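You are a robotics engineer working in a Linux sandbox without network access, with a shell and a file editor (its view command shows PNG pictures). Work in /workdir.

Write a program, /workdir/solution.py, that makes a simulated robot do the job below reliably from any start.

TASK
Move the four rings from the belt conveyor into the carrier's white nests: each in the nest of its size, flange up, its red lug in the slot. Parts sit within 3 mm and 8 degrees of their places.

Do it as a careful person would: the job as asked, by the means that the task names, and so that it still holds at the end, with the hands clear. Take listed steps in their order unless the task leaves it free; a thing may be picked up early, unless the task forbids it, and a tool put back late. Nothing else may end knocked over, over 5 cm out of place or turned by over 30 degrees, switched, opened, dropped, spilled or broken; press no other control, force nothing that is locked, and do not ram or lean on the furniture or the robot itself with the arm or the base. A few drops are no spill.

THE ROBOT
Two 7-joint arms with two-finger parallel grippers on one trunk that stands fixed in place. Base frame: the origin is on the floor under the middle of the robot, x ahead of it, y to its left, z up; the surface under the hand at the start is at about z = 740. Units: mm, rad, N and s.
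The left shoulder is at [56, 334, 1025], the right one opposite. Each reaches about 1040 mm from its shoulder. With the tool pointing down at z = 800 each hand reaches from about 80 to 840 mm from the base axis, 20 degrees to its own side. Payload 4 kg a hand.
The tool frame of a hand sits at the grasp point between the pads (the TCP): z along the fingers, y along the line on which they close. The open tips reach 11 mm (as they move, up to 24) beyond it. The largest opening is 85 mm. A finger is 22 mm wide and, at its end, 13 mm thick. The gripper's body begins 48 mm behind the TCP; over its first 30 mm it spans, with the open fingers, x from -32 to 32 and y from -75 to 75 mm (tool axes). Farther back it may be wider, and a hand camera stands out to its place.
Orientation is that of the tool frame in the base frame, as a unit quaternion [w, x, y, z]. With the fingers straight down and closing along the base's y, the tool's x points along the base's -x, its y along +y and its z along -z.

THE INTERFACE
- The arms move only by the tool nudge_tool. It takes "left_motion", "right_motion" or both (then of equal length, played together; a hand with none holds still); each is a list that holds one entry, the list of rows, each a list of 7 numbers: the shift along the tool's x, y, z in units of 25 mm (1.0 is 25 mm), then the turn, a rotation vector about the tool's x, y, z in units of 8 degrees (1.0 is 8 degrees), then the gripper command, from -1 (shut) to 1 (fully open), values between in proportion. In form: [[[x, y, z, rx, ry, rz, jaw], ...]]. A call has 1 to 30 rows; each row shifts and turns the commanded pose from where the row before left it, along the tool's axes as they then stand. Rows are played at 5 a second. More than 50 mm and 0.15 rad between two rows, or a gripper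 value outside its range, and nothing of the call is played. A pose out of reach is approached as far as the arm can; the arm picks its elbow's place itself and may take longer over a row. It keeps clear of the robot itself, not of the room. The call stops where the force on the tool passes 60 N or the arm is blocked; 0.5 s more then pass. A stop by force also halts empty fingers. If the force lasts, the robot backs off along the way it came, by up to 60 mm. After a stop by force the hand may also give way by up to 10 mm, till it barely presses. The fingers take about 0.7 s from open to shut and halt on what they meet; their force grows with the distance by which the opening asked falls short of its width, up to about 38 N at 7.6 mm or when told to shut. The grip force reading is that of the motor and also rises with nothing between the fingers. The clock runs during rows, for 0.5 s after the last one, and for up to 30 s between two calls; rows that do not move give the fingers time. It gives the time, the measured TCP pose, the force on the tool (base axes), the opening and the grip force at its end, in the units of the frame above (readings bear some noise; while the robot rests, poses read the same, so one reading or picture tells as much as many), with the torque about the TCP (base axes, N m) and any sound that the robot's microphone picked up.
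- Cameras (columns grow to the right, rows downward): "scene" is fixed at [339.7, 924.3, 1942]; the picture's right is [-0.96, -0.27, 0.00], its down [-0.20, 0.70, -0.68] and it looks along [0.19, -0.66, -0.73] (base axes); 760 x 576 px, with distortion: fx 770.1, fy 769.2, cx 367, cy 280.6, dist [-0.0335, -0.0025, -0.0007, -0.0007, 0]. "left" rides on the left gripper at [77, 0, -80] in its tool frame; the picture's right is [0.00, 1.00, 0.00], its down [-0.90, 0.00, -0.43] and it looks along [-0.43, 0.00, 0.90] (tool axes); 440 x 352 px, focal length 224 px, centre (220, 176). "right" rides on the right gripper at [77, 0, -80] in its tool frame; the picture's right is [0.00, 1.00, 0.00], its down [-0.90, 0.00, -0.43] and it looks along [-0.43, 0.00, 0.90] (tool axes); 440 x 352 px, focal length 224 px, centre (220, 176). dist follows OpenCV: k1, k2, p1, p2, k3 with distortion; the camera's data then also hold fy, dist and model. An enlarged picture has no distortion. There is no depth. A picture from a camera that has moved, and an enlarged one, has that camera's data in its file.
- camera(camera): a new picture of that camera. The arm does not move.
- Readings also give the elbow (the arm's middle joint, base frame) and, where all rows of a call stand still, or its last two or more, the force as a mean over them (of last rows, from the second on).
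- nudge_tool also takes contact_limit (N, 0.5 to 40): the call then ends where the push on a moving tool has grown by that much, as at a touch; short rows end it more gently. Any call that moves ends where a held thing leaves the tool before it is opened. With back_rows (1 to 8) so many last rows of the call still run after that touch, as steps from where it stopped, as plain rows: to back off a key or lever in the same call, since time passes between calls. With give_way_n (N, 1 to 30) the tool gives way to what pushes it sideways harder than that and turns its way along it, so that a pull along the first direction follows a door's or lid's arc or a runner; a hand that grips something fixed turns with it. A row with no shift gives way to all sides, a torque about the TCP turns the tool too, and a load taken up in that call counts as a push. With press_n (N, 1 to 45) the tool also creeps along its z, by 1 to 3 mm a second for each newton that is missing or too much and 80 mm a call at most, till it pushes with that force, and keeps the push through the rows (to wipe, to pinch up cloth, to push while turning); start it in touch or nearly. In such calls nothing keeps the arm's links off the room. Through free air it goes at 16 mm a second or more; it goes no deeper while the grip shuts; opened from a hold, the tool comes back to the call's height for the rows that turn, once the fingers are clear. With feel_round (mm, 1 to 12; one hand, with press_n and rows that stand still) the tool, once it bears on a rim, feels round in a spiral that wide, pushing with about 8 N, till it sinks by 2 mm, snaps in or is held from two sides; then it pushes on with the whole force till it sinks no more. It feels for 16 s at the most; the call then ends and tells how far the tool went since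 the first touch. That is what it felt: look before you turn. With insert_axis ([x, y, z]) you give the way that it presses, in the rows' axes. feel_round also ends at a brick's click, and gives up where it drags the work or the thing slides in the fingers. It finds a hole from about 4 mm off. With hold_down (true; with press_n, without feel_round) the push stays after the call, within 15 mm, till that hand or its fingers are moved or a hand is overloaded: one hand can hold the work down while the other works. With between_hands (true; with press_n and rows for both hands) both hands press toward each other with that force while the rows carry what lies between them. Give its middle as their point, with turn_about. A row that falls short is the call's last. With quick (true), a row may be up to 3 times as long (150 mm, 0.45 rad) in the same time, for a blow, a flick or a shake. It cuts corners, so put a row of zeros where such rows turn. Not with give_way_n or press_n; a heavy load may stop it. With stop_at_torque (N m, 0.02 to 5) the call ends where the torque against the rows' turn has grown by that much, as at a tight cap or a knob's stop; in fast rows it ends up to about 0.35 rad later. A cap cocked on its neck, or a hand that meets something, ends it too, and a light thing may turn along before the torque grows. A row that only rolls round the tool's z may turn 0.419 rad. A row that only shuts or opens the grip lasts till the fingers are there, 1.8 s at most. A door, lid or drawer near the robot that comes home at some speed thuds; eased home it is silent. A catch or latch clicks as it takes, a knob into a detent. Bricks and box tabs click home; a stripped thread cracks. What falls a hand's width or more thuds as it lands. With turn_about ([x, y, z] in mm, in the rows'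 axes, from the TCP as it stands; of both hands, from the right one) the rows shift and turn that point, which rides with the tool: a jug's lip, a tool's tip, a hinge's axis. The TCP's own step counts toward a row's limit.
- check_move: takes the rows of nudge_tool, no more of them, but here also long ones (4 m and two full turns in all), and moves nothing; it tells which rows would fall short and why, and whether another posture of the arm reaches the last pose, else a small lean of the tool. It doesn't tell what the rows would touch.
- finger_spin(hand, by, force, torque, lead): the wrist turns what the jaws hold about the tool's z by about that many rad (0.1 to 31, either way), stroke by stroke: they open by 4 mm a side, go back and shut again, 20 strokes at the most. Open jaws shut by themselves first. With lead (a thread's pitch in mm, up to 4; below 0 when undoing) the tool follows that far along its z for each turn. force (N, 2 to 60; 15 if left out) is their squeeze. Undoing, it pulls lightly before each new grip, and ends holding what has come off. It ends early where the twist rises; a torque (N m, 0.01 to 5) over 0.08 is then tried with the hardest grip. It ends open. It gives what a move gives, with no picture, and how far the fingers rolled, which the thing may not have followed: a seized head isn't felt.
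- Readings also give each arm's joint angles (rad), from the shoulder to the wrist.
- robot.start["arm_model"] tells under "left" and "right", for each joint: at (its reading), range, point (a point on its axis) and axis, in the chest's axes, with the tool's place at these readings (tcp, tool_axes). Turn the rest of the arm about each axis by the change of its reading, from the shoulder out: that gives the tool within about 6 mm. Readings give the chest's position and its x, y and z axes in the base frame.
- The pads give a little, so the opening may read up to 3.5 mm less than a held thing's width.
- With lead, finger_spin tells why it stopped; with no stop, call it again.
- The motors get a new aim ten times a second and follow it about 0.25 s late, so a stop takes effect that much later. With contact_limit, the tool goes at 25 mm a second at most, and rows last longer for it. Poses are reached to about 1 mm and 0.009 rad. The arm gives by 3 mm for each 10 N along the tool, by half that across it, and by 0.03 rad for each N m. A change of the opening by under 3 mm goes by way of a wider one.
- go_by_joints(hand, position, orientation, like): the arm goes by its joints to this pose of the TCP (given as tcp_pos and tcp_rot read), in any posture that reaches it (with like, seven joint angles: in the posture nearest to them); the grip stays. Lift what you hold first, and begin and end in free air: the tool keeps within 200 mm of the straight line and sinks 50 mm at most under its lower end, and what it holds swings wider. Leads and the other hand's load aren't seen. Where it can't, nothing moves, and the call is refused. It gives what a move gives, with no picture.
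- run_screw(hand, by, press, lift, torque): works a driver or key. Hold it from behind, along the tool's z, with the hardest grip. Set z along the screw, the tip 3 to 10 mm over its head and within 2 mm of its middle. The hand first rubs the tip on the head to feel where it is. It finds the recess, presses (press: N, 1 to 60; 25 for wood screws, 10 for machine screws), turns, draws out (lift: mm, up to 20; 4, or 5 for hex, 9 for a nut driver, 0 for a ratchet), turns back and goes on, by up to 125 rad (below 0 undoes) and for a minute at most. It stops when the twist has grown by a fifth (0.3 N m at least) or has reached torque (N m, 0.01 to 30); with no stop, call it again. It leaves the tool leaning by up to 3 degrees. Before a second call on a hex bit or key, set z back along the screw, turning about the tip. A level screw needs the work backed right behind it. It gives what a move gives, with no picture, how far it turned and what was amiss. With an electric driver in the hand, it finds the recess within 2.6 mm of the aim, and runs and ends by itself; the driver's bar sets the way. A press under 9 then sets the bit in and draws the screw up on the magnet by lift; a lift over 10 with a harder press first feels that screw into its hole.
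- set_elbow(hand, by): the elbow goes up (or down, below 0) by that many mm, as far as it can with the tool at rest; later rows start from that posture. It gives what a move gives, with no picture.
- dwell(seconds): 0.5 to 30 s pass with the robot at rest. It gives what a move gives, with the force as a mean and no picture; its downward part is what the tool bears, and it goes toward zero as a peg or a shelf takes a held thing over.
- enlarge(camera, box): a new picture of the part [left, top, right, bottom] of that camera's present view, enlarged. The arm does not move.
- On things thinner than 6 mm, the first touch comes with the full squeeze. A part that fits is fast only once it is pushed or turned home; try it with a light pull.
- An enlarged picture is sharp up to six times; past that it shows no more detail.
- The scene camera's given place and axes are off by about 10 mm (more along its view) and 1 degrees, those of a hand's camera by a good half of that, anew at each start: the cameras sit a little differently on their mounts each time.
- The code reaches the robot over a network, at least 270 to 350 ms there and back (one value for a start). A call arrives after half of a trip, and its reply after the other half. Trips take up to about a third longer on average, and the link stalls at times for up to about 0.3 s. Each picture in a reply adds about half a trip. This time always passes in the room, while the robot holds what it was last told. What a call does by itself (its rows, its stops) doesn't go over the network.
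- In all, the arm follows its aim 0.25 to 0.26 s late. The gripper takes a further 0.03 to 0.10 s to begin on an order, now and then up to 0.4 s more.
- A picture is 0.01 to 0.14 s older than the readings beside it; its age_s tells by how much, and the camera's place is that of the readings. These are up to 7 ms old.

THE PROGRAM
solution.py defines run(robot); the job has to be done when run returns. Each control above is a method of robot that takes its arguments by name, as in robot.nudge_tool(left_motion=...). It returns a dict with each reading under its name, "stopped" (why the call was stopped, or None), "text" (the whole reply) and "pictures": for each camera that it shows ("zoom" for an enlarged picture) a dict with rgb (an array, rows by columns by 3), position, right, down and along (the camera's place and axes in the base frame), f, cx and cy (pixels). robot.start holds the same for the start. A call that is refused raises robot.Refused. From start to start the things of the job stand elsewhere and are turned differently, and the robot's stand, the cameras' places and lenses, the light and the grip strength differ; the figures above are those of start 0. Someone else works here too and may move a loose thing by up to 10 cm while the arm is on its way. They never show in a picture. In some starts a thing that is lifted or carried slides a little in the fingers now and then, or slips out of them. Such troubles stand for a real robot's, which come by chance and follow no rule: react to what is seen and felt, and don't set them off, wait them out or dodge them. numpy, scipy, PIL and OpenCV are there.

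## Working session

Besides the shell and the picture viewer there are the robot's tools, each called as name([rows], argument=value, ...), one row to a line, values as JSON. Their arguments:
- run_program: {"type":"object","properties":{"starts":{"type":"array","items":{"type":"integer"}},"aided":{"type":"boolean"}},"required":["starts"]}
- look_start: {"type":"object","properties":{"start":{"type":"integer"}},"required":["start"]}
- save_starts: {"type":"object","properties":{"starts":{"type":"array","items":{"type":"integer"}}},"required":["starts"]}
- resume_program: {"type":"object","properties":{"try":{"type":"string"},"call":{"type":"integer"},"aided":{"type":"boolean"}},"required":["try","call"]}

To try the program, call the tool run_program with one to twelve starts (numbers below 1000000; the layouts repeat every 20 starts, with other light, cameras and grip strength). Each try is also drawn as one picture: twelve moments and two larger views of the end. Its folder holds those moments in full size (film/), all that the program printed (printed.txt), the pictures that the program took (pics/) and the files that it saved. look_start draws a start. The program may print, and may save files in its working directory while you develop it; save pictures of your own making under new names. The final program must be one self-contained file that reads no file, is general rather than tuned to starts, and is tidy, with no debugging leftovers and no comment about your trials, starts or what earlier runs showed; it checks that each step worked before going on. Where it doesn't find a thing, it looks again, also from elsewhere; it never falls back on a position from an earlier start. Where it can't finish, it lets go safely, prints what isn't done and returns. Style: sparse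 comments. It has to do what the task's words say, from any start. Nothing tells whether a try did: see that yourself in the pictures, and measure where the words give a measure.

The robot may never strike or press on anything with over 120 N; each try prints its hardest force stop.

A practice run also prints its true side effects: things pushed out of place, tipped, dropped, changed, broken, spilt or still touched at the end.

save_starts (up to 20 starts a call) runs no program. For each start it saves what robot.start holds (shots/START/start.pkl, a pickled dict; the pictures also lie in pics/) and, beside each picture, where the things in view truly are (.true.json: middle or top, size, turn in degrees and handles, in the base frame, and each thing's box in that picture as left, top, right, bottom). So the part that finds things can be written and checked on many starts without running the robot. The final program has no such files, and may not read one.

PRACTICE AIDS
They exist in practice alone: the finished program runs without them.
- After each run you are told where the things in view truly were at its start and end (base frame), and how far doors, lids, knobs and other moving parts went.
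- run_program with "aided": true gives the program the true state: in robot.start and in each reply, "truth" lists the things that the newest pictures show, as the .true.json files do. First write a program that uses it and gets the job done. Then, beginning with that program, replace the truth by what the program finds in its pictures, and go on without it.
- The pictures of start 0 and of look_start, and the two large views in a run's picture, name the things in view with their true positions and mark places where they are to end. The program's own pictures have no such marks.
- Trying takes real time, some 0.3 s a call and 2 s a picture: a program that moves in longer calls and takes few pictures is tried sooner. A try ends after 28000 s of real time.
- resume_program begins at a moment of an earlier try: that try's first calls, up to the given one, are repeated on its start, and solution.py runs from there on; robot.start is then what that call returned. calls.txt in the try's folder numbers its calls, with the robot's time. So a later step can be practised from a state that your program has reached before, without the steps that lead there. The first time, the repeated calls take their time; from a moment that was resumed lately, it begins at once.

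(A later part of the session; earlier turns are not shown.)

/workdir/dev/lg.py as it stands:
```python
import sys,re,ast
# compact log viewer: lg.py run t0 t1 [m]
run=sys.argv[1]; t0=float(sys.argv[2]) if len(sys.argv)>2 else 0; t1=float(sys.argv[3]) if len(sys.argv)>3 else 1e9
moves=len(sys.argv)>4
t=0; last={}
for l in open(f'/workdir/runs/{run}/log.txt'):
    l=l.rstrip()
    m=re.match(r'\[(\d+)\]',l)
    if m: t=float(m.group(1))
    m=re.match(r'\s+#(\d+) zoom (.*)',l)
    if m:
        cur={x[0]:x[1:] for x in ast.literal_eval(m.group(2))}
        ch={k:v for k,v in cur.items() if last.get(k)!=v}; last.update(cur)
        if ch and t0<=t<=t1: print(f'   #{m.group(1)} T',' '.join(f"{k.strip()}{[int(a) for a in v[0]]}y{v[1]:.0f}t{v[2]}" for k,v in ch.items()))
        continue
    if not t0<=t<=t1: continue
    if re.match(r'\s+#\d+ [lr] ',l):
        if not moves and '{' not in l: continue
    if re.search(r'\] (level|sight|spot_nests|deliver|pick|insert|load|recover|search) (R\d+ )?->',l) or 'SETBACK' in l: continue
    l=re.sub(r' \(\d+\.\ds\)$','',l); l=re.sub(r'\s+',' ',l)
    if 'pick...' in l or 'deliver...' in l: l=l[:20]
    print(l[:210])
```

View /tmp/rv.png

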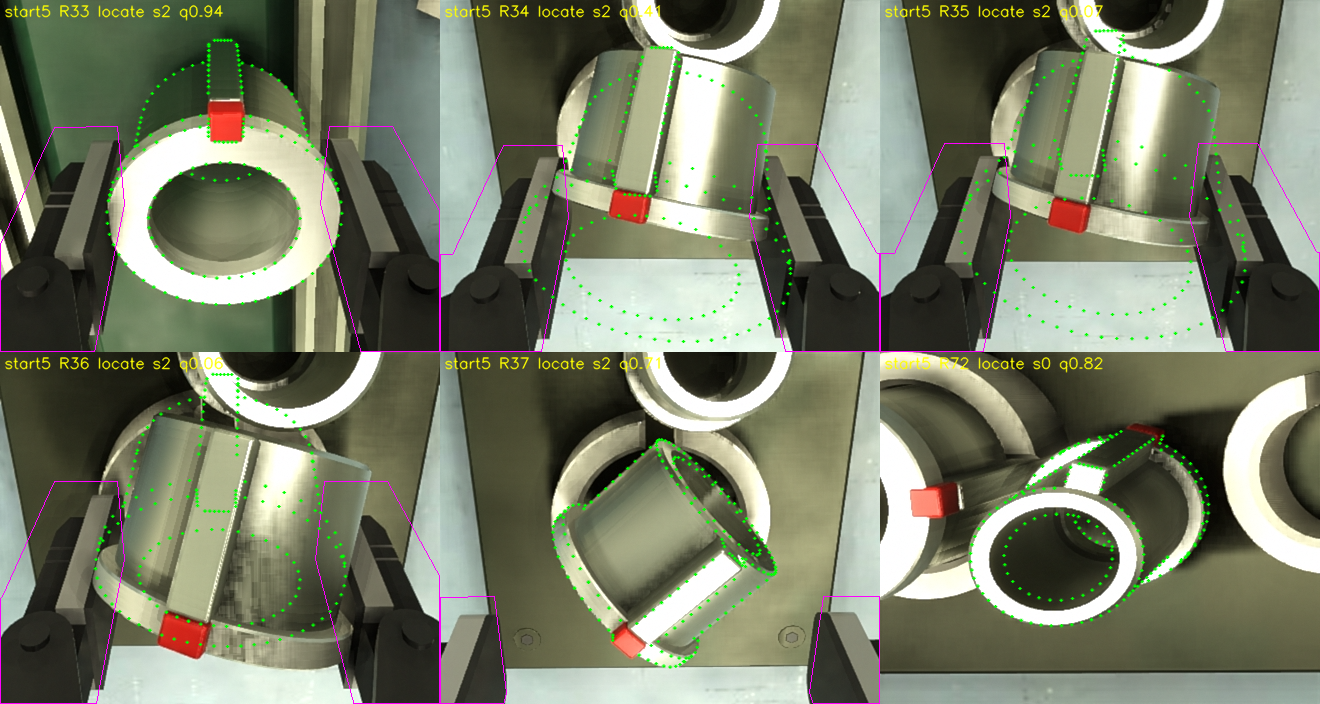

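```bash
cd /workdir/dev; F='inspect ->\|hunt R\|recover\.\.\.\|locate R[0-9]* -> None\|pick\.\.\.\|no grip reaches'; python3 lg.py 011_start6 55 700 | grep -v "$F" | cut -c1-190 | head -120
```

```text
[55] locate R15 -> q0.93(598.6,-185.6,832.8 yaw 78.1 tilt 0.8)c[ 598.6 -185.8 815.8]
[55] plan -> right cost 0.0 w38.0 o54 hold(0.0,0.0,3.5 yaw 0.0 tilt 180.0) tool(598.7,-185.1,837.5 yaw 78.4 tilt 180.0)
[55] way -> ((), (454.5,100.3,789.5 yaw 0.7 tilt 180.0), [31 items])
[61] locate R16 -> q0.91(596.9,-185.7,832.8 yaw 78.3 tilt 0.9)c[ 596.7 -186. 815.8]
[66] deliver... ['0'
   #38 T smallest[597, -183, 827]y78t0
[66] locate R17 -> q0.96(596.0,-185.2,843.3 yaw 78.0 tilt 0.8)c[ 596. -185.5 826.3]
[66] way -> ((), (454.1,99.9,789.8 yaw 0.9 tilt 179.2), [31 items])
>>> smallest ring: it slipped out of the fingers
[74] search... ['0', '[455.1 105. 816.6]', '0.70']
 #41 r 22r [454.7, 96.0, 865.3] F [1.7, -1.6, -0.1] w 0.3 q [ 0.7 0.8 -0.2 1.2 0.2 1.1 -0.9] {'stopped': 'stopped in row 5 (right hand): the held thing left the tool; the commanded pose is n
   #45 T smallest[459, 94, 776]y18t111
[86] locate R18 -> q0.56(443.6,90.4,781.9 yaw 25.4 tilt 103.8)c[458.7 97.1 785.9]
[86] locate R21 -> q0.54(461.7,220.2,784.3 yaw 52.4 tilt 110.4)c[477.7 220.3 790.2]
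[95] locate R23 -> q0.55(320.7,157.8,767.5 yaw -158.1 tilt 90.1)c[323. 141. 767.5]
[95] locate R26 -> q0.49(263.7,250.8,758.5 yaw 140.6 tilt 64.8)c[275.6 260.5 751.3]
[104] locate R28 -> q0.80(454.2,109.6,768.6 yaw 37.4 tilt 111.2)c[459.2 94.6 774.7]
[104] plan -> left cost 20.1 w32.0 o60 hold(3.7,-13.9,-36.7 yaw 105.0 tilt 72.0) tool(462.4,81.7,795.2 yaw -70.2 tilt 175.1)
[111] locate R30 -> q0.69(452.7,108.9,768.0 yaw 31.1 tilt 111.2)c[457.7 93.9 774.1]
[111] plan -> left cost 20.1 w32.0 o60 hold(3.7,-13.9,-36.7 yaw 105.0 tilt 72.0) tool(462.3,81.6,794.6 yaw -72.4 tilt 176.2)
[111] way -> ((1.47, 1.75), (626.5,92.7,839.2 yaw -60.0 tilt 172.0), [15 items])
[118] locate R31 -> q0.65(451.9,109.1,767.2 yaw 20.5 tilt 112.6)c[457.1 94.2 773.7]
[122] deliver... ['0
   #67 T smallest[456, 93, 787]y16t111
[122] locate R32 -> q0.73(449.6,109.2,779.3 yaw 17.1 tilt 108.5)c[454.3 93.8 784.7]
[122] way -> ((1.47, 1.75), (629.0,94.5,838.8 yaw -60.0 tilt 174.8), [15 items])
   #70 T smallest[619, 106, 854]y29t102
[127] locate R33 -> q0.72(608.9,121.1,847.8 yaw 29.1 tilt 102.7)c[617.2 106.8 851.6]
[127] way -> ((1.47, 1.75), (629.3,94.1,837.5 yaw -60.0 tilt 172.0), [(628.0,94.2,867.6 yaw -60.0 tilt 174.7), (629.3,94.1,867.6 yaw -60.0 tilt 172.0), (629.3,94.1,860.0 yaw -60.0 tilt 172.0
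 #73 l 10r [629.8, 94.3, 836.1] F [-0.4, -0.4, -0.2] w 37.9 q [ 0.3 1.1 -0.5 0.9 0.5 1.4 0.4] 5 {'stopped': "stopped in row 10 (left hand): the force on the tool changed by as much as was as
   #76 T smallest[634, 102, 817]y32t84
[137] locate R34 -> q0.58(642.0,83.9,812.9 yaw -63.3 tilt 114.1)c[634.9 97.7 819.8]
>>> smallest ring: it isn't where it was put down
[137] search... ['0', '[629.96 94.92 886.46]', '0.70']
[141] locate R35 -> q0.80(626.2,117.0,819.1 yaw 61.9 tilt 84.0)c[634. 102. 817.3]
[141] plan -> left cost 11.0 w38.0 o54 hold(-9.4,-9.4,3.9 yaw 45.0 tilt 114.0) tool(622.9,118.1,832.5 yaw 114.7 tilt 159.4)
[149] locate R37 -> q0.98(626.1,116.4,819.2 yaw 63.8 tilt 83.1)c[633.8 101.4 817.1]
[149] plan -> left cost 11.0 w38.0 o54 hold(-9.4,-9.4,3.9 yaw 45.0 tilt 114.0) tool(623.2,117.5,832.7 yaw 115.1 tilt 161.0)
[149] way -> ((0, 0.21), (611.7,102.1,843.5 yaw 60.0 tilt 126.0), [20 items])
[155] locate R38 -> q0.94(625.8,116.8,818.9 yaw 64.3 tilt 83.3)c[633.5 101.8 816.9]
[160] deliver... ['0
   #89 T smallest[634, 103, 826]y31t84
[160] locate R39 -> q0.93(625.4,116.0,828.1 yaw 63.3 tilt 83.4)c[633.1 101. 826.2]
[160] way -> ((0, 0.21), (611.4,101.5,843.3 yaw 60.0 tilt 125.7), [19 items])
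   #92 T smallest[618, 108, 840]y14t13
[166] locate R40 -> q0.93(618.1,112.5,855.9 yaw 15.1 tilt 12.0)c[616.4 109.3 839.3]
[166] way -> ((0, 0.21), (611.5,101.5,843.1 yaw 60.0 tilt 125.7), [(611.8,101.3,851.1 yaw 60.2 tilt 125.7), (611.5,101.5,851.1 yaw 60.0 tilt 125.7), (611.5,101.5,851.1 yaw 60.0 tilt 125.7)])
 #95 l 5r [612.8, 101.2, 841.4] F [0.2, -0.7, 0.8] w 37.7 q [ 1. 1.1 0.5 1.2 0.5 1.2 -2.1] 5 {'stopped': "stopped in row 5 (left hand): the force on the tool changed by as much as was asked;
   #98 T smallest[614, 102, 817]y13t0
[174] locate R41 -> q0.97(612.2,102.0,832.6 yaw 13.7 tilt 3.5)c[613.2 102.3 815.6]
[174] plan -> left cost 2.1 w38.0 o54 hold(-0.0,0.0,3.5 yaw 45.0 tilt 180.0) tool(612.3,101.9,837.5 yaw 58.7 tilt 180.0)
[177] locate R42 -> q0.91(612.4,102.3,833.0 yaw 12.7 tilt 0.6)c[612.3 102.1 816. ]
[177] plan -> left cost 2.1 w38.0 o54 hold(-0.0,0.0,3.5 yaw 45.0 tilt 180.0) tool(612.6,102.6,837.5 yaw 58.2 tilt 180.0)
[177] way -> ((), (454.5,100.3,789.5 yaw 45.7 tilt 180.0), [13 items])
[183] locate R43 -> q0.92(611.9,102.6,832.6 yaw 12.6 tilt 0.8)c[611.8 102.4 815.6]
[187] deliver... ['0
   #108 T smallest[614, 102, 826]y13t0
[187] locate R44 -> q0.97(612.0,102.4,842.7 yaw 12.7 tilt 0.9)c[612. 102.2 825.7]
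[187] way -> ((), (455.0,100.4,792.0 yaw 46.2 tilt 178.9), [13 items])
 #110 l 13r [454.4, 100.5, 811.5] F [-0.5, 0.1, 0.8] w 0.0 q [ 0.5 0.6 -0. 1.8 0. 0.7 -1.4] {'stopped': 'stopped in row 13 (left hand): the held thing left the tool; the commanded pose is no
>>> smallest ring: it slipped out of the fingers
[192] search... ['0', '[454.4 100.5 811.5]', '0.70']
   #113 T smallest[535, 70, 757]y66t84
[196] locate R45 -> q0.72(551.5,63.8,758.3 yaw 32.6 tilt 85.4)c[535.5 69.4 756.9]
[196] load... ['1']
[196] plan -> left cost 0.0 w44.0 o60 hold(0.0,0.0,2.7 yaw 0.0 tilt 180.0) tool(608.2,259.8,836.7 yaw 23.5 tilt 180.0)
[204] locate R47 -> q0.87(610.1,259.2,833.1 yaw 23.9 tilt 0.5)c[610. 259.1 816.1]
[204] plan -> left cost 0.0 w44.0 o60 hold(0.0,0.0,2.7 yaw 0.0 tilt 180.0) tool(610.4,259.3,836.7 yaw 24.0 tilt 180.0)
[204] way -> ((), (455.2,-98.8,788.7 yaw 90.1 tilt 180.0), [37 items])
[210] locate R48 -> q0.93(608.0,260.3,832.7 yaw 23.9 tilt 1.0)c[607.7 260.2 815.7]
[216] deliver... ['1
   #124 T small lu[610, 260, 826]y23t0
[216] locate R49 -> q0.93(608.1,260.2,842.9 yaw 23.8 tilt 0.8)c[607.9 260.1 825.9]
[216] way -> ((), (455.2,-99.4,789.6 yaw 90.2 tilt 179.0), [37 items])
[226] insert... ['1']
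   #128 T small lu[456, -89, 780]y88t1
[226] locate R50 -> q0.98(455.6,-91.3,795.5 yaw 88.4 tilt 0.7)c[455.7 -91.2 778.5]
   #130 T small lu[456, -96, 787]y89t0
[230] locate R51 -> q0.97(454.9,-98.0,802.3 yaw 90.3 tilt 0.1)c[454.9 -98. 785.3]
   #132 T small lu[455, -98, 785]y89t0
[232] locate R52 -> q0.94(454.3,-99.6,800.9 yaw 90.1 tilt 0.1)c[454.3 -99.6 783.9]
   #134 T small lu[454, -99, 769]y89t0
[236] locate R53 -> q0.93(453.8,-99.6,784.0 yaw 90.0 tilt 0.5)c[453.8 -99.8 767. ]
[241] locate R54 -> q0.93(453.6,-100.7,785.5 yaw 89.6 tilt 2.2)c[ 454. -101.2 768.5]
[241] load... ['2']
[241] plan -> right cost 0.0 w50.0 o66 hold(0.0,0.0,1.8 yaw 0.0 tilt 180.0) tool(613.6,-295.0,835.8 yaw 135.7 tilt 180.0)
[254] locate R55 -> q0.91(615.5,-297.3,832.5 yaw 135.5 tilt 0.6)c[ 615.6 -297.4 815.5]
[254] plan -> right cost 0.0 w50.0 o66 hold(0.0,0.0,1.8 yaw 0.0 tilt 180.0) tool(615.5,-297.3,834.3 yaw 135.5 tilt 179.4)
[254] way -> ((), (454.1,199.9,787.8 yaw -90.6 tilt 180.0), [46 items])
 #144 r 7r [614.9, -296.4, 839.1] F [-0.9, 0.0, 2.2] w 66.5 q [-0.1 0.8 -0.4 1.4 0.3 1. 2.1] 6 {'stopped': "stopped in row 7 (right hand): the force on the tool changed by as much as was ask
>>> large ring: the fingers met something on their way down
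[260] plan -> right cost 5.0 w50.0 o66 hold(0.0,-0.0,1.8 yaw -180.0 tilt 180.0) tool(615.5,-297.3,834.3 yaw -44.5 tilt 179.4)
[266] locate R56 -> q0.86(614.6,-295.7,832.7 yaw 135.3 tilt 0.6)c[ 614.5 -295.6 815.7]
[266] plan -> right cost 5.0 w50.0 o66 hold(0.0,-0.0,1.8 yaw -180.0 tilt 180.0) tool(614.6,-295.7,834.5 yaw -44.7 tilt 179.4)
[266] way -> ((), (454.1,199.9,787.8 yaw 89.4 tilt 180.0), [47 items])
 #150 r 7r [615.2, -294.6, 840.6] F [-0.2, 0.6, 0.9] w 65.9 q [ 0.3 0.8 0.4 1.4 -0.3 1. -0.6] 6 {'stopped': "stopped in row 7 (right hand): the force on the tool changed by as much as was as
>>> large ring: the fingers met something on their way down
[272] plan -> right cost 6.5 w50.0 o66 hold(-0.0,-0.0,1.8 yaw 150.0 tilt 180.0) tool(614.6,-295.7,834.5 yaw -74.7 tilt 179.4)
[274] locate R57 -> q0.86(615.6,-293.2,832.4 yaw 135.8 tilt 0.5)c[ 615.6 -293.1 815.4]
[274] plan -> right cost 6.5 w50.0 o66 hold(-0.0,-0.0,1.8 yaw 150.0 tilt 180.0) tool(615.6,-293.2,834.2 yaw -74.2 tilt 179.5)
[274] way -> ((), (454.1,199.9,787.8 yaw 59.4 tilt 180.0), [47 items])
 #156 r 7r [613.7, -293.2, 841.3] F [0.4, -0.3, 0.7] w 66.6 q [ 0.3 0.8 0.5 1.4 -0.4 1. -1. ] 6 {'stopped': "stopped in row 7 (right hand): the force on the tool changed by as much as was as
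>>> large ring: the fingers met something on their way down
[280] plan -> right cost 6.5 w50.0 o66 hold(0.0,-0.0,1.8 yaw -150.0 tilt 180.0) tool(615.6,-293.2,834.2 yaw -14.2 tilt 179.5)
[284] locate R58 -> q0.86(613.6,-294.7,832.1 yaw 135.8 tilt 0.6)c[ 613.5 -294.6 815.1]
[284] plan -> right cost 6.5 w50.0 o66 hold(0.0,-0.0,1.8 yaw -150.0 tilt 180.0) tool(613.6,-294.7,833.9 yaw -14.2 tilt 179.4)
[284] way -> ((), (454.1,199.9,787.8 yaw 119.4 tilt 180.0), [47 items])
 #162 r 7r [614.8, -295.4, 838.7] F [0.4, 0.4, 1.6] w 66.1 q [ 0.2 0.8 0.2 1.4 -0.2 1. -0.2] 6 {'stopped': "stopped in row 7 (right hand): the force on the tool changed by as much as was ask
>>> large ring: the fingers met something on their way down
[290] plan -> right cost 1.6 w50.0 o66 hold(0.3,0.2,1.8 yaw 30.0 tilt 174.0) tool(613.2,-294.6,833.9 yaw 165.7 tilt 174.6)
[296] locate R59 -> q0.85(615.5,-296.8,832.6 yaw 135.6 tilt 0.6)c[ 615.6 -296.9 815.6]
[296] plan -> right cost 1.6 w50.0 o66 hold(0.3,0.2,1.8 yaw 30.0 tilt 174.0) tool(614.4,-296.5,835.8 yaw 166.4 tilt 174.0)
[296] way -> ((), (454.3,199.5,787.8 yaw -60.6 tilt 174.0), [46 items])
 #168 r 7r [613.8, -295.2, 840.3] F [0.0, 0.6, 2.3] w 66.2 q [-0.2 0.8 -0.5 1.5 0.5 0.9 2.4] 6 {'stopped': "stopped in row 7 (right hand): the force on the tool changed by as much as was ask
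>>> large ring: the fingers met something on their way down
[302] plan -> right cost 11.0 w50.0 o72 hold(0.0,0.0,1.8 yaw -90.0 tilt 180.0) tool(614.8,-296.6,835.8 yaw 46.4 tilt 180.0)
[307] locate R60 -> q0.89(614.0,-296.1,832.8 yaw 135.9 tilt 0.5)c[ 613.9 -296.2 815.8]
[307] plan -> right cost 11.0 w50.0 o72 hold(0.0,0.0,1.8 yaw -90.0 tilt 180.0) tool(614.4,-295.7,835.8 yaw 45.8 tilt 180.0)
[307] way -> ((), (454.1,199.9,787.8 yaw 179.4 tilt 180.0), [46 items])
[313] locate R61 -> q0.75(614.6,-295.6,831.5 yaw 152.5 tilt 0.8)c[ 614.4 -295.7 814.5]
```

```bash
cd /workdir/dev; F='inspect ->\|hunt R\|recover\.\.\.\|locate R[0-9]* -> None\|pick\.\.\.\|no grip reaches'; python3 lg.py 011_start6 313 470 | grep -v "$F" | cut -c1-190 | head -40; grep -n 'spot_b' ../runs/011_*/log.txt | cut -c1-150; python3 rv.py 011_start6 55 56 57 61 45 28 30 34 18
```

```text
[313] locate R61 -> q0.75(614.6,-295.6,831.5 yaw 152.5 tilt 0.8)c[ 614.4 -295.7 814.5]
[318] deliver... ['2
   #178 T large lu[617, -295, 821]y136t0
[318] locate R62 -> q0.70(616.4,-296.6,837.9 yaw 156.1 tilt 0.8)c[ 616.2 -296.6 820.9]
[318] way -> ((), (454.4,198.2,795.3 yaw 158.9 tilt 178.9), [46 items])
[330] insert... ['2']
   #182 T large lu[452, 200, 796]y-111t4
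[330] locate R63 -> q0.98(453.3,199.4,811.4 yaw -110.6 tilt 3.4)c[453.8 200.3 794.4]
 #183 r 3r [455.8, 206.2, 810.1] F [1.1, 8.3, 3.8] w 17.2 q [ 0.8 1.2 -0.5 0.8 0.5 1.3 2. ] 8 {'stopped': "stopped in row 3 (right hand): the force on the tool changed by as much as was aske
>>> large ring: it slipped out of the fingers
[334] search... ['2', '[455.8 206.2 810.1]', '0.70']
   #188 T large lu[293, -590, 955]y71t12
[346] locate R64 -> q0.59(473.5,220.8,779.7 yaw 30.4 tilt 100.9)c[473.4 237.5 782.9]
[352] locate R67 -> q0.36(533.4,338.0,783.1 yaw 38.4 tilt 58.7)c[533.5 323.4 774.3]
[352] locate R68 -> q0.69(487.4,217.1,766.1 yaw 46.2 tilt 111.3)c[487.3 232.9 772.3]
[352] locate R69 -> q0.54(301.8,148.5,766.9 yaw -128.3 tilt 56.5)c[316. 148.2 757.5]
[369] locate R76 -> q0.34(445.3,251.7,774.6 yaw 165.7 tilt 109.6)c[429.3 253.3 780.3]
[369] locate R77 -> q0.61(594.4,417.8,826.6 yaw -116.2 tilt 89.6)c[594.3 434.8 826.5]
[378] locate R80 -> q0.60(398.1,254.0,779.7 yaw 57.9 tilt 92.9)c[415.1 254.2 780.6]
 #210 r 13r [476.5, -148.2, 916.5] F [0.3, 0.3, -0.7] w 85.2 q [ 0.5 0.3 -0. 2. 0.4 0.5 -0.8] {'heard': 'thud, thud'}
   #212 T large lu[92, -269, 23]y-168t84
[388] locate R82 -> q0.64(545.3,-4.5,779.1 yaw 85.9 tilt 91.6)c[528.4 -4.6 779.6]
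[388] locate R84 -> q0.54(456.6,86.1,768.0 yaw 143.3 tilt 144.0)c[459.3 76.5 781.8]
[388] locate R85 -> q0.30(536.1,28.0,812.7 yaw 77.2 tilt 32.3)c[533.2 36.6 798.3]
[399] locate R87 -> q0.70(466.8,-123.6,785.5 yaw -18.8 tilt 92.8)c[ 466.9 -140.5 786.4]
[399] locate R88 -> q0.41(459.7,-7.1,764.5 yaw 57.6 tilt 140.7)c[451.8 -14.4 777.6]
[399] locate R89 -> q0.66(455.8,-122.2,807.7 yaw -18.7 tilt 92.8)c[ 455.9 -139.1 808.5]
[399] locate R90 -> q0.66(430.5,-134.1,779.2 yaw -47.0 tilt 84.9)c[ 413.5 -134.2 777.7]
[414] locate R93 -> q-0.04(536.4,201.3,828.3 yaw -127.8 tilt 32.2)c[540.8 209.2 813.9]
[422] locate R95 -> q0.61(621.9,427.8,827.2 yaw 136.3 tilt 108.3)c[605.8 427.8 832.5]
[434] locate R98 -> q0.36(637.0,-7.4,837.6 yaw -23.1 tilt 168.2)c[636.8 -3.9 854.3]
[434] locate R100 -> q0.54(547.1,-204.6,842.7 yaw 149.2 tilt 67.1)c[ 562.8 -204.5 836.1]
[434] locate R101 -> q0.63(504.2,-162.3,773.1 yaw -72.3 tilt 85.6)c[ 504.2 -145.3 771.8]
[445] locate R103 -> q0.55(605.2,-306.8,830.3 yaw 55.6 tilt 74.4)c[ 588.9 -306.9 825.8]
[445] locate R104 -> q0.51(555.7,-315.2,834.1 yaw 84.1 tilt 101.8)c[ 572.3 -315.3 837.5]
>>> large ring: it isn't to be seen
[458] search... ['2', '[455.8 206.2 810.1]', '0.58']
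[470] locate R112 -> q0.59(474.8,220.6,779.7 yaw 30.6 tilt 100.6)c[474.7 237.3 782.8]
[470] plan -> left cost 19.1 w50.0 o68 hold(-5.2,9.0,5.5 yaw -60.0 tilt 126.0) tool(474.9,213.3,788.8 yaw -89.7 tilt 133.4)
../runs/011_start1/log.txt:38:[68] spot_belt R15 -> ((567.5,107.6,800.0 yaw 0.1 tilt 0.0), 382.50) (0.6s)
../runs/011_start1/log.txt:39:[68] spot_barrier R16 -> -359.14 (0.0s)
../runs/011_start11/log.txt:38:[64] spot_belt R15 -> ((718.5,-93.0,800.0 yaw -0.0 tilt 0.0), 382.50) (0.7s)
../runs/011_start11/log.txt:39:[64] spot_barrier R16 -> -358.10 (0.0s)
../runs/011_start13/log.txt:38:[65] spot_belt R15 -> ((567.7,7.7,800.0 yaw 0.1 tilt 0.0), 382.50) (0.6s)
../runs/011_start13/log.txt:39:[65] spot_barrier R16 -> -353.36 (0.0s)
../runs/011_start5/log.txt:31:[52] spot_belt R12 -> ((618.2,-42.9,800.0 yaw -0.1 tilt 0.0), 382.50) (0.7s)
../runs/011_start5/log.txt:32:[52] spot_barrier R13 -> -358.00 (0.0s)
../runs/011_start6/log.txt:33:[50] spot_belt R13 -> ((617.1,60.4,800.0 yaw -0.0 tilt 0.0), 380.00) (0.6s)
../runs/011_start6/log.txt:34:[50] spot_barrier R14 -> None (0.0s)
../runs/011_start8/log.txt:40:[66] spot_belt R16 -> ((719.0,58.4,800.0 yaw 0.2 tilt 0.0), 382.50) (0.7s)
../runs/011_start8/log.txt:41:[66] spot_barrier R17 -> None (0.0s)
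../runs/011_start9/log.txt:38:[64] spot_belt R15 -> ((568.9,7.1,800.0 yaw -0.0 tilt 0.0), 382.50) (0.6s)
../runs/011_start9/log.txt:39:[64] spot_barrier R16 -> -350.29 (0.0s)
```

View /tmp/rv.png

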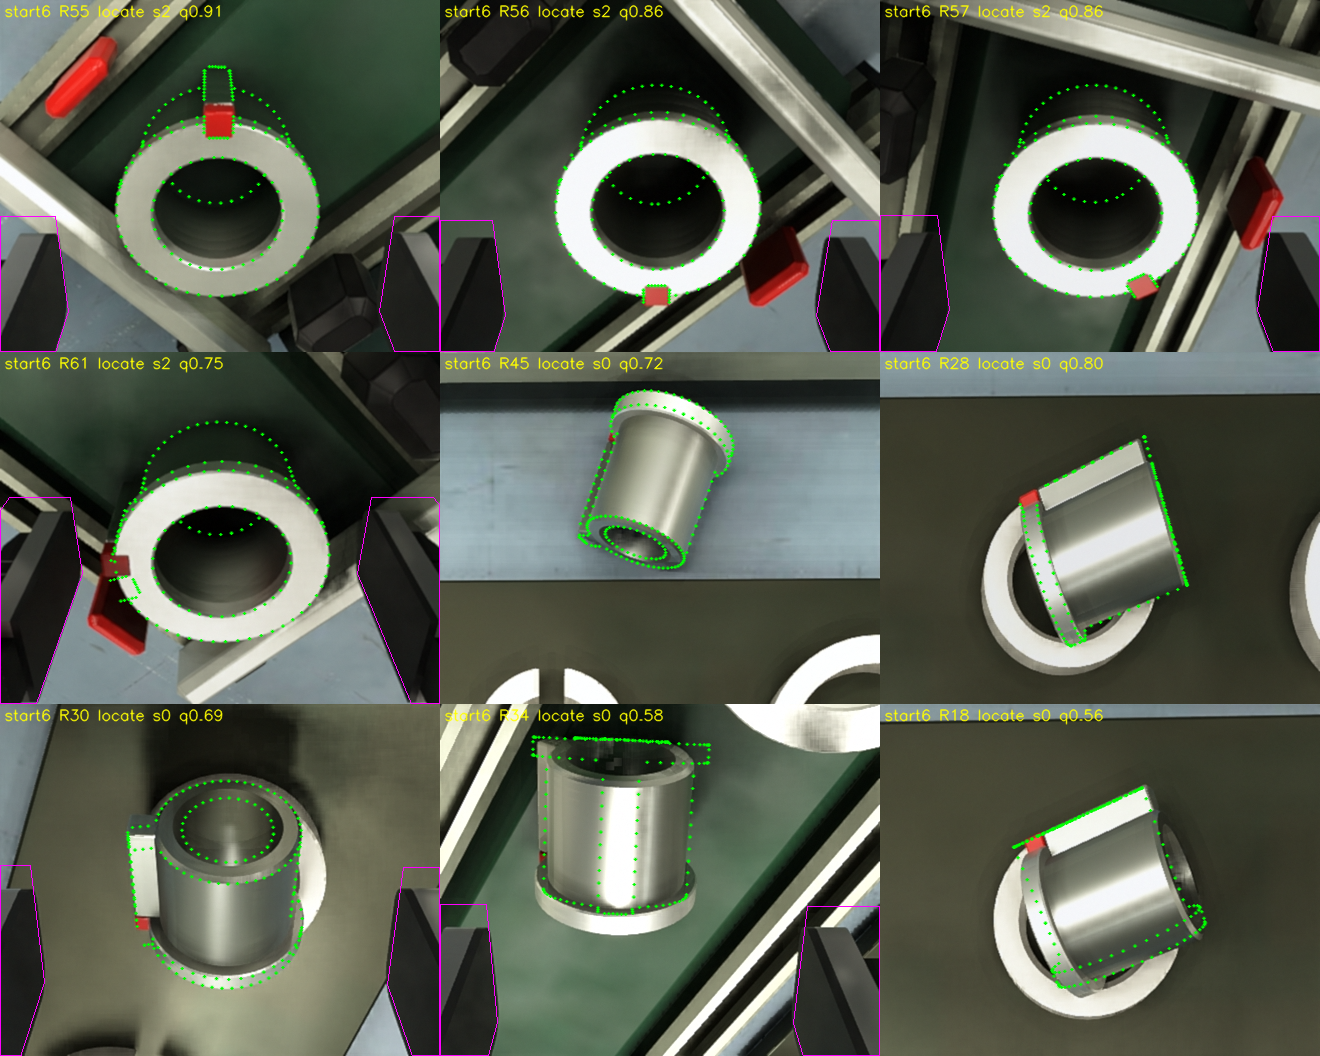

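```bash
cd /workdir/dev; F='inspect ->\|hunt R\|recover\.\.\.\|locate R[0-9]* -> None\|pick\.\.\.\|no grip reaches\|way ->\|deliver'; python3 lg.py 011_start8 170 640 | grep -v "$F" | grep -v 'q0\.[0-6]\|q-0' | cut -c1-170 | head -90
```

```text
[172] locate R34 -> q0.85(721.9,-45.1,832.0 yaw -24.9 tilt 4.1)c[720.8 -44.5 815.1]
[172] plan -> left cost 0.5 w50.0 o66 hold(-1.2,0.0,1.6 yaw 0.0 tilt 162.0) tool(721.2,-44.8,835.6 yaw -25.0 tilt 162.0)
[178] locate R35 -> q0.90(721.9,-45.1,832.5 yaw -24.9 tilt 0.5)c[721.8 -44.9 815.5]
   #94 T large lu[723, -46, 827]y-25t0
[182] locate R36 -> q0.90(721.5,-45.4,843.8 yaw -25.0 tilt 0.2)c[721.5 -45.4 826.8]
 #96 l 30r [610.7, 200.0, 841.5] F [0.3, 0.4, -0.3] w 0.0 q [-0.1 0.8 -0.3 1.5 -0.1 0.8 1.4] {'stopped': 'stopped in row 27 (left hand): the held thing left the tool; the
>>> large ring: it slipped out of the fingers
[190] search... ['2', '[610.7 200. 841.5]', '0.70']
   #99 T large lu[634, 159, 763]y-103t164
[201] locate R41 -> q0.78(629.4,160.6,745.9 yaw -103.4 tilt 164.8)c[633.9 160.6 762.3]
[201] plan -> left cost 12.9 w44.0 o71 hold(0.7,2.7,-35.8 yaw -105.0 tilt 36.0) tool(636.2,160.5,781.2 yaw 1.5 tilt 159.2)
[206] locate R43 -> q0.74(629.2,160.4,746.1 yaw -102.0 tilt 164.8)c[633.6 160.5 762.5]
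[206] plan -> left cost 12.9 w44.0 o71 hold(0.7,2.7,-35.8 yaw -105.0 tilt 36.0) tool(635.9,160.5,781.4 yaw 2.9 tilt 159.2)
   #114 T large lu[634, 162, 772]y-103t165
[217] locate R45 -> q0.73(635.1,163.3,773.2 yaw 89.2 tilt 26.9)c[627.7 161.4 758. ]
 #116 l 20r [635.5, 161.4, 852.5] F [0.1, -1.0, 1.8] w 0.0 q [ 0.6 0.7 0.3 1.6 -0.2 0.5 -0.3] {'stopped': 'stopped in row 7 (left hand): the held thing left the tool; the
>>> large ring: it slipped out of the fingers
[221] search... ['2', '[635.5 161.4 852.5]', '0.70']
   #119 T large lu[630, 161, 763]y-98t163
[223] locate R46 -> q0.79(625.4,162.7,746.9 yaw -98.5 tilt 163.4)c[630.3 162.7 763.2]
[223] plan -> left cost 12.9 w44.0 o71 hold(0.7,2.7,-35.8 yaw -105.0 tilt 36.0) tool(633.0,162.5,782.0 yaw 5.9 tilt 160.5)
[228] locate R48 -> q0.81(626.1,162.5,746.3 yaw -96.8 tilt 163.3)c[631. 162.7 762.5]
[228] plan -> left cost 12.9 w44.0 o71 hold(0.7,2.7,-35.8 yaw -105.0 tilt 36.0) tool(633.8,162.4,781.4 yaw 7.6 tilt 160.5)
[235] locate R49 -> q0.71(624.8,162.4,744.8 yaw -99.8 tilt 161.6)c[630.2 162.3 760.9]
   #129 T large lu[631, 164, 772]y-98t163
[239] locate R50 -> q0.78(631.5,166.7,773.4 yaw 105.6 tilt 26.2)c[626.2 161.4 758.1]
   #132 T large lu[719, 182, 850]y-81t162
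[245] locate R51 -> q0.82(719.7,183.3,853.2 yaw 124.4 tilt 17.4)c[715.7 186.4 836.9]
 #134 l 10r [720.0, 178.2, 860.3] F [0.3, 0.3, 0.0] w 0.0 q [ 0.9 1.3 1. 1. -0.1 1.1 -1.5] {'stopped': 'stopped in row 10 (left hand): the held thing left the tool; the c
>>> large ring: it slipped out of the fingers
[250] search... ['2', '[720. 178.2 860.3]', '0.70']
   #137 T large lu[719, 198, 817]y-70t180
>>> large ring: it isn't to be seen
[363] search... ['2', '[720. 178.2 860.3]', '0.58']
[370] plan -> left cost 4.1 w44.0 o60 hold(-2.0,-2.0,-35.8 yaw -135.0 tilt 36.0) tool(712.1,199.9,837.3 yaw 76.0 tilt 149.4)
>>> large ring: it is no longer where it was
[378] search... ['2', '[720. 178.2 860.3]', '0.58']
[385] locate R92 -> q0.70(717.9,199.3,802.9 yaw -67.3 tilt 175.3)c[716.5 199.4 819.9]
[385] plan -> left cost 2.0 w44.0 o60 hold(-2.8,-0.0,-35.8 yaw 180.0 tilt 36.0) tool(716.5,202.0,835.8 yaw 110.3 tilt 144.0)
[394] plan -> left cost 2.0 w44.0 o60 hold(-2.8,-0.0,-35.8 yaw 180.0 tilt 36.0) tool(717.3,201.2,835.8 yaw 110.3 tilt 144.0)
[400] locate R95 -> q0.70(718.9,197.9,799.7 yaw -52.0 tilt 178.4)c[718.7 198.3 816.6]
   #209 T large lu[718, 198, 826]y-70t180
   #212 T large lu[728, 191, 824]y18t167
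 #215 l 5r [716.6, 184.2, 840.9] F [-0.9, 0.0, 0.2] w 43.9 q [ 0.9 1. 0.8 1.7 -2.7 -0.1 -1.3] 5 {'stopped': "stopped in row 3 (left hand): the force on the tool changed b
   #218 T large lu[720, 186, 817]y19t180
>>> large ring: it isn't where it was put down
[420] search... ['2', '[720. 178.2 860.3]', '0.58']
 #219 l 29r [645.5, 180.2, 913.3] F [-0.1, 0.6, -0.8] w 85.2 q [ 0.2 0.7 -0.2 1.3 -3.1 -0.9 -3.1] {'left hand out of reach, approached as far as the arm can': 'row 26 (ro
 #220 l 5r [647.2, 179.0, 913.8] F [0.5, -0.1, -0.5] w 85.2 q [ 0.2 0.7 -0.2 1.3 -3. -0.9 -3.1] {'left hand out of reach, approached as far as the arm can': 'row 2 (row 2
 #221 l 5r [646.9, 179.6, 915.6] F [0.6, 0.2, 0.5] w 85.2 q [ 0.2 0.7 -0.2 1.3 -3.1 -0.9 -3.1] {'left hand out of reach, approached as far as the arm can': 'row 2 (row 2:
>>> large ring: the left hand doesn't get there
[431] load... ['3']
[431] plan -> left cost 0.8 w56.0 o72 hold(-0.0,0.0,0.7 yaw 15.0 tilt 180.0) tool(725.1,285.5,834.7 yaw -57.5 tilt 180.0)
 #223 l 22r [718.9, 277.2, 880.5] F [0.2, 0.5, 0.3] w 72.5 q [-0.2 1.3 -1.6 0.8 -1.7 -1.7 3.1] {'left hand out of reach, approached as far as the arm can': 'row 18 (row 1
 #224 l 6r [718.4, 278.2, 883.4] F [-0.7, -0.6, 1.3] w 72.5 q [-0.2 1.4 -1.7 0.8 -1.6 -1.8 3.1] {'left hand out of reach, approached as far as the arm can': 'row 2 (row 2
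 #225 l 6r [719.1, 277.6, 880.4] F [0.0, -0.5, 0.1] w 72.5 q [-0.2 1.4 -1.8 0.8 -1.5 -1.8 3.1] {'left hand out of reach, approached as far as the arm can': 'row 2 (row 2:
>>> largest ring: the left hand doesn't get there
[445] plan -> left cost 2.1 w56.0 o72 hold(-0.0,0.0,0.7 yaw 45.0 tilt 180.0) tool(725.1,285.5,834.7 yaw -27.5 tilt 180.0)
 #226 l 2r [719.4, 278.5, 880.2] F [-0.3, -0.3, 0.2] w 72.5 q [-0.2 1.4 -1.8 0.8 -1.5 -1.8 3.1] {'left hand out of reach, approached as far as the arm can': 'row 1 (row 1
 #227 l 2r [719.5, 280.6, 879.7] F [0.0, 0.7, 0.0] w 72.5 q [-0.2 1.4 -1.8 0.8 -1.5 -1.8 3.1] {'left hand out of reach, approached as far as the arm can': 'row 1 (row 1: 
 #228 l 2r [719.7, 280.1, 880.2] F [-0.3, 0.0, 0.3] w 72.5 q [-0.2 1.4 -1.8 0.8 -1.5 -1.8 3.1] {'left hand out of reach, approached as far as the arm can': 'row 1 (row 1:
>>> largest ring: the left hand doesn't get there
[449] plan -> left cost 5.0 w56.0 o72 hold(0.0,-0.0,0.7 yaw -180.0 tilt 180.0) tool(725.1,285.5,834.7 yaw 107.5 tilt 180.0)
[453] locate R99 -> q0.88(725.2,283.1,833.4 yaw -73.1 tilt 0.6)c[725.2 282.9 816.4]
[453] plan -> left cost 5.0 w56.0 o72 hold(0.0,-0.0,0.7 yaw -180.0 tilt 180.0) tool(725.1,283.3,834.7 yaw 106.9 tilt 180.0)
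[460] locate R100 -> q0.92(725.0,283.6,833.3 yaw -73.1 tilt 0.7)c[725.1 283.4 816.3]
   #238 T largest[726, 283, 826]y-73t0
[464] locate R101 -> q0.89(725.6,284.3,842.6 yaw -72.8 tilt 0.6)c[725.6 284.1 825.6]
[475] insert... ['3']
   #242 T large lu[705, 37, 817]y-75t180 largest[554, 0, 788]y-180t1
[475] locate R102 -> q1.02(555.3,-0.0,804.6 yaw -179.7 tilt 0.2)c[555.4 -0. 787.6]
   #244 T largest[554, 0, 769]y180t0
[479] locate R103 -> q0.89(554.2,0.4,783.7 yaw 179.8 tilt 2.3)c[553.5 0.5 766.7]
[484] locate R104 -> q0.93(554.7,-0.4,784.8 yaw 179.8 tilt 2.3)c[554. -0.3 767.8]
[488] locate R105 -> q0.92(554.3,101.9,784.5 yaw 0.8 tilt 1.4)c[554. 101.7 767.5]
[488] locate R106 -> q0.87(555.6,-99.4,783.7 yaw 89.5 tilt 1.2)c[555.8 -99.7 766.7]
[488] locate R107 -> q0.93(556.1,0.5,783.0 yaw -179.5 tilt 3.7)c[556.2 -0.6 766. ]
[488] check -> [2, 3]
[488] load... ['0']
[488] load... ['1']
[488] load... ['2']
[488] search... ['2', '[718.95 58.35 800. ]', '0.70']
[496] locate R110 -> q0.89(804.5,116.7,815.5 yaw 109.7 tilt 64.2)c[789.2 116.6 808.1]
[496] plan -> left cost 9.1 w50.0 o66 hold(2.6,2.6,-1.2 yaw -135.0 tilt 102.0) tool(801.9,118.3,818.0 yaw -8.1 tilt 152.1)
>>> large ring: it is no longer where it was
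[505] search... ['2', '[801.49 118.43 877.22]', '0.70']
[519] locate R119 -> q0.77(706.1,37.8,799.2 yaw -74.1 tilt 179.0)c[706. 38.1 816.2]
[519] plan -> left cost 2.0 w44.0 o60 hold(-1.9,-0.0,-36.3 yaw 180.0 tilt 24.0) tool(705.3,40.2,835.5 yaw 105.9 tilt 155.0)
[529] locate R121 -> q0.84(706.1,37.9,799.3 yaw -74.6 tilt 179.2)c[706.1 38.1 816.3]
[529] plan -> left cost 2.0 w44.0 o60 hold(-1.9,-0.0,-36.3 yaw 180.0 tilt 24.0) tool(705.5,40.2,835.6 yaw 105.4 tilt 155.2)
```

```bash
cd /workdir/dev; F='inspect ->\|hunt R\|recover\.\.\.\|locate R[0-9]* -> None\|pick\.\.\.\|no grip reaches\|way ->\|deliver'; python3 lg.py 011_start9 120 200 m| grep -v "$F"  | cut -c1-170 | head -40; echo; python3 lg.py 011_start11 160 200 m| grep -v "$F"  | cut -c1-170 | head -30;  python3 lg.py 011_start11 200 900 | grep ' T \|>>>\|stopped' | cut -c1-150
```

```text
[123] locate R29 -> q0.90(580.3,245.6,833.3 yaw -159.8 tilt 0.9)c[580.1 245.5 816.4]
 #69 l 1r [580.4, 245.5, 836.0] F [0.3, 0.3, -0.1] w 60.2 q [ 0.5 0.8 0.5 1.5 -0.4 1. -0.2] 6
 #70 l 2r [580.5, 245.4, 836.4] F [0.3, -0.1, 0.0] w 43.5 q [ 0.5 0.8 0.5 1.5 -0.4 1. -0.2]
 #71 l 3r [581.1, 245.8, 845.1] F [0.1, -0.6, -0.9] w 43.5 q [ 0.5 0.8 0.5 1.5 -0.4 1. -0.2]
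   #72 T small lu[580, 246, 826]y-160t0
[128] locate R30 -> q0.98(580.6,245.4,842.9 yaw -160.0 tilt 0.7)c[580.4 245.3 825.9]
 #74 l 30r [405.5, -16.3, 830.3] F [0.2, -0.4, -0.1] w 43.5 q [ 0.9 0.7 0.1 1.7 -0.1 0.8 0.4]
 #75 l 10r [403.8, -148.4, 806.7] F [-0.5, -0.5, -0.4] w 43.5 q [ 0.9 0.9 0. 1.3 -0. 1. 0.6]
[140] insert... ['1']
   #76 T small lu[404, -148, 788]y90t1
[140] locate R31 -> q0.97(404.6,-149.3,804.2 yaw 90.5 tilt 0.3)c[ 404.5 -149.4 787.2]
 #77 l 1r [403.0, -149.7, 803.9] F [0.1, -0.1, -0.4] w 43.5 q [ 1. 0.9 0. 1.3 -0. 1. 0.6] 8
   #78 T small lu[404, -149, 785]y89t0
[142] locate R32 -> q1.02(404.3,-150.2,800.9 yaw 88.9 tilt 0.1)c[ 404.3 -150.2 783.9]
 #79 l 1r [406.1, -149.6, 805.1] F [-0.1, -0.6, -0.9] w 43.5 q [ 1. 0.9 0. 1.3 -0. 1. 0.6] 8
   #80 T small lu[406, -150, 786]y89t0
[145] locate R33 -> q0.99(405.8,-150.1,801.8 yaw 89.3 tilt 0.2)c[ 405.9 -150.1 784.8]
 #81 l 1r [404.6, -149.5, 804.0] F [-0.5, 0.1, -1.6] w 43.5 q [ 1. 0.9 0. 1.3 -0. 1. 0.6] 8
   #82 T small lu[405, -148, 785]y89t0
[147] locate R34 -> q1.01(405.1,-149.9,801.0 yaw 89.3 tilt 0.1)c[ 405.1 -149.9 784. ]
 #83 l 8r [404.7, -148.7, 786.8] F [-1.5, 1.3, 3.5] w 43.5 q [ 0.9 0.9 0. 1.3 -0. 0.9 0.6] 14
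   #84 T small lu[405, -148, 769]y90t0
[151] locate R35 -> q0.87(404.8,-149.4,783.8 yaw 89.3 tilt 1.4)c[ 405. -149. 766.8]
 #85 l 2r [404.6, -148.6, 786.8] F [-0.2, 0.0, -0.2] w 57.6 q [ 0.9 0.9 0. 1.3 -0. 0.9 0.6]
 #86 l 5r [405.5, -150.0, 837.1] F [-0.7, 0.4, -0.4] w 57.6 q [ 0.9 0.8 0. 1.2 -0. 1. 0.6]
[156] locate R36 -> q0.53(405.3,-160.0,791.5 yaw 90.6 tilt 42.5)c[ 405.5 -148.5 779. ]
>>> small ring: it isn't where it was put down
[156] search... ['1', '[ 405.36 -149.13 837.18]', '0.70']
 #88 l 22r [287.8, 605.7, 982.0] F [0.2, -0.5, -0.1] w 57.6 q [-0.2 0.2 0.9 1.9 -0.2 1.1 0.8]
 #89 r 12r [319.9, -148.5, 918.9] F [-0.2, 0.2, 0.6] w 85.2 q [ 0.7 0.1 -0.2 2.3 0.5 0.6 -1.3]
[166] locate R38 -> q0.67(249.7,-149.0,777.9 yaw -135.8 tilt 71.4)c[ 265.8 -149.2 772.5]
[166] locate R39 -> q0.57(427.9,-169.9,782.8 yaw -36.0 tilt 102.1)c[ 427.7 -186.5 786.3]
 #95 r 1r [334.6, -149.8, 919.6] F [-0.6, -0.3, 0.2] w 85.2 q [ 0.6 0.1 -0.2 2.3 0.5 0.6 -1.3]
[174] spot_rings R42 -> {}
[174] locate R44 -> q0.59(434.0,-173.6,765.4 yaw -33.3 tilt 102.0)c[ 433.9 -190.3 769. ]
[174] locate R45 -> q0.66(250.3,-148.9,779.2 yaw -135.5 tilt 69.0)c[ 266.1 -149. 773.2]
[174] locate R46 -> q0.64(372.5,-169.9,779.7 yaw -138.5 tilt 102.0)c[ 372.4 -186.5 783.2]
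 #102 r 4r [479.9, -148.4, 919.2] F [-0.3, -0.6, 0.4] w 85.2 q [ 0.4 0.3 -0.1 2. 0.4 0.6 -0.9]
[183] locate R48 -> q0.85(405.6,-148.7,785.3 yaw 89.7 tilt 0.9)c[ 405.8 -148.7 768.3]
[183] load... ['2']

[163] locate R33 -> q0.85(721.4,-277.9,832.7 yaw -74.0 tilt 1.0)c[ 721.2 -277.6 815.7]
 #86 r 2r [720.7, -277.0, 834.6] F [0.0, -0.4, 0.0] w 49.4 q [ 0. 1.1 -0.1 0.8 0.1 1.3 -1.4]
 #87 r 3r [719.7, -276.8, 844.1] F [-1.6, 0.9, -0.4] w 49.4 q [ 0. 1. -0.1 0.8 0.1 1.3 -1.4]
   #88 T large lu[721, -280, 827]y-73t0
[168] locate R34 -> q0.80(720.6,-278.1,843.1 yaw -74.1 tilt 1.0)c[ 720.5 -277.8 826.1]
 #90 r 30r [555.9, -8.2, 832.6] F [-1.0, -0.6, 5.1] w 48.8 q [ 0.6 0.9 -0. 1.2 0. 1. -2.1]
 #91 r 5r [555.4, 47.9, 807.0] F [-1.2, 0.0, -0.4] w 48.8 q [ 0.7 1. -0. 1.1 0. 1.1 -2.2]
[178] insert... ['2']
   #92 T smallest[555, -14, 775]y-5t110 large lu[555, 31, 804]y59t110
[178] locate R35 -> q0.47(560.1,28.4,784.3 yaw -42.6 tilt 155.1)c[555.7 34.1 799.7]
 #93 r 1r [555.3, 50.3, 802.3] F [-0.7, -0.5, -0.7] w 48.8 q [ 0.7 1. -0. 1.1 0. 1.1 -2.2] 8
   #94 T smallest[555, -18, 776]y-6t119 large lu[556, 31, 800]y60t110
[180] locate R36 -> q0.44(555.0,31.4,780.7 yaw 19.1 tilt 173.9)c[553.4 32.2 797.7]
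 #95 r 7r [556.2, 50.4, 788.7] F [-2.3, 0.5, 5.6] w 48.8 q [ 0.7 1. 0. 1.1 0. 1.1 -2.2] 14
   #96 T large lu[556, 32, 785]y60t111
[184] locate R37 -> q0.46(555.2,50.5,770.4 yaw 35.3 tilt 111.6)c[554.3 34.8 776.7]
 #97 r 2r [556.0, 50.9, 788.4] F [0.0, 1.1, -0.4] w 63.3 q [ 0.7 1. 0. 1.1 0. 1.1 -2.2]
 #98 r 5r [556.4, 49.1, 834.3] F [0.3, -0.3, 0.1] w 63.3 q [ 0.7 0.9 0. 1.1 0. 1.2 -2.2]
   #99 T large lu[556, 64, 780]y80t180
[189] locate R38 -> q0.65(556.7,63.5,761.7 yaw 97.9 tilt 179.2)c[556.5 63.3 778.7]
>>> large ring: it isn't where it was put down
[189] search... ['2', '[556.17 49.81 836. ]', '0.70']
 #100 r 20r [288.8, -604.8, 982.7] F [-0.3, -0.2, -0.2] w 63.3 q [-0.8 0.2 0.1 1.9 -0. 1.1 0.5]
 #101 l 15r [473.8, 51.7, 916.5] F [0.6, -0.2, -0.3] w 85.1 q [ 0.9 0.4 0.2 1.9 0.2 0.6 -0.9]
[200] locate R39 -> q0.68(555.6,61.3,766.7 yaw 77.2 tilt 175.8)c[554.4 60.9 783.7]
[200] locate R40 -> q0.63(555.8,61.5,765.8 yaw -148.7 tilt 175.7)c[554.6 61. 782.8]
[200] locate R42 -> q0.42(553.2,-130.6,776.3 yaw -103.4 tilt 136.6)c[ 550.6 -119.2 788.7]
 #107 l 3r [475.7, 148.2, 918.5] F [0.7, 0.5, -0.4] w 85.1 q [ 0.7 0.3 0.2 2. 0.2 0.5 -0.7]
>>> large ring: it is no longer where it was
>>> large ring: the right hand doesn't get there
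>>> large ring: it is no longer where it was
>>> large ring: the right hand doesn't get there
   #156 T largest[720, -56, 827]y-69t0
   #160 T largest[546, -131, 780]y157t0
   #162 T largest[546, -131, 780]y158t0
   #176 T largest[545, -131, 791]y158t0
   #179 T largest[554, -150, 788]y179t1
   #181 T largest[553, -150, 785]y179t1
   #183 T largest[554, -149, 769]y-180t0
   #214 T smallest[553, -17, 786]y-7t117
   #217 T smallest[566, 165, 779]y4t101 large lu[549, 203, 757]y82t180
   #223 T smallest[577, 156, 757]y10t84
   #230 T large lu[549, 204, 757]y82t180
   #234 T smallest[577, 156, 766]y9t84 large lu[551, 208, 757]y83t180
   #237 T smallest[567, 163, 780]y33t12
 #240 l 5r [563.5, 156.2, 781.6] F [0.6, 0.6, 0.4] w 38.3 q [ 1.2 1.4 1.1 1.1 -0.2 1.3 -1.8] 5 {'stopped': "stopped in row 5 (left hand): the force on
   #243 T smallest[563, 157, 757]y29t0
 #249 l 7r [563.8, 154.6, 793.8] F [-1.0, 0.9, 1.2] w 54.2 q [ 0.6 0.8 0.5 1.5 -0.5 0.9 -0.5] 6 {'stopped': "stopped in row 5 (left hand): the force o
>>> smallest ring: the fingers met something on their way down
 #255 l 7r [561.4, 156.4, 794.0] F [-0.2, 0.0, 0.6] w 54.6 q [ 0.5 0.8 0.4 1.5 -0.3 0.9 -0. ] 6 {'stopped': "stopped in row 5 (left hand): the force o
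>>> smallest ring: the fingers met something on their way down
   #258 T large lu[551, 208, 757]y84t180
   #266 T smallest[562, 152, 757]y26t0
   #269 T smallest[557, -51, 787]y0t0
   #271 T smallest[558, -48, 785]y0t1
   #273 T smallest[557, -51, 784]y0t1
   #275 T smallest[557, -49, 786]y0t1
   #278 T smallest[556, -49, 769]y0t1
   #281 T smallest[556, -49, 769]y0t0
>>> large ring: it is no longer where it was
   #315 T large lu[552, 207, 768]y84t180
   #319 T large lu[565, 220, 765]y38t84
 #322 l 9r [563.8, 225.2, 797.2] F [-1.1, 1.4, 2.8] w 37.0 q [-0. 0.9 0.3 1.8 -1.2 1.1 -0.6] 5 {'stopped': "stopped in row 3 (left hand): the force on
   #325 T large lu[614, 238, 763]y8t86
>>> large ring: it isn't where it was put down
   #328 T large lu[612, 238, 763]y7t84
>>> large ring: it isn't between the fingers
   #346 T large lu[612, 239, 772]y6t84
   #349 T large lu[567, 162, 787]y148t86
 #352 r 9r [565.8, 158.6, 784.7] F [-0.7, 0.4, 0.2] w 33.8 q [ 0.5 1.4 -1.2 0.6 1.1 1.4 2. ] 5 {'stopped': "stopped in row 9 (right hand): the force o
   #355 T large lu[565, 162, 766]y93t90
   #367 T large lu[566, 162, 776]y4t90
   #371 T large lu[556, 49, 799]y-90t0
   #373 T large lu[555, 50, 786]y-88t0
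   #375 T large lu[555, 50, 785]y-91t0
   #377 T large lu[554, 49, 785]y-91t0
   #380 T large lu[555, 48, 769]y-91t0
```

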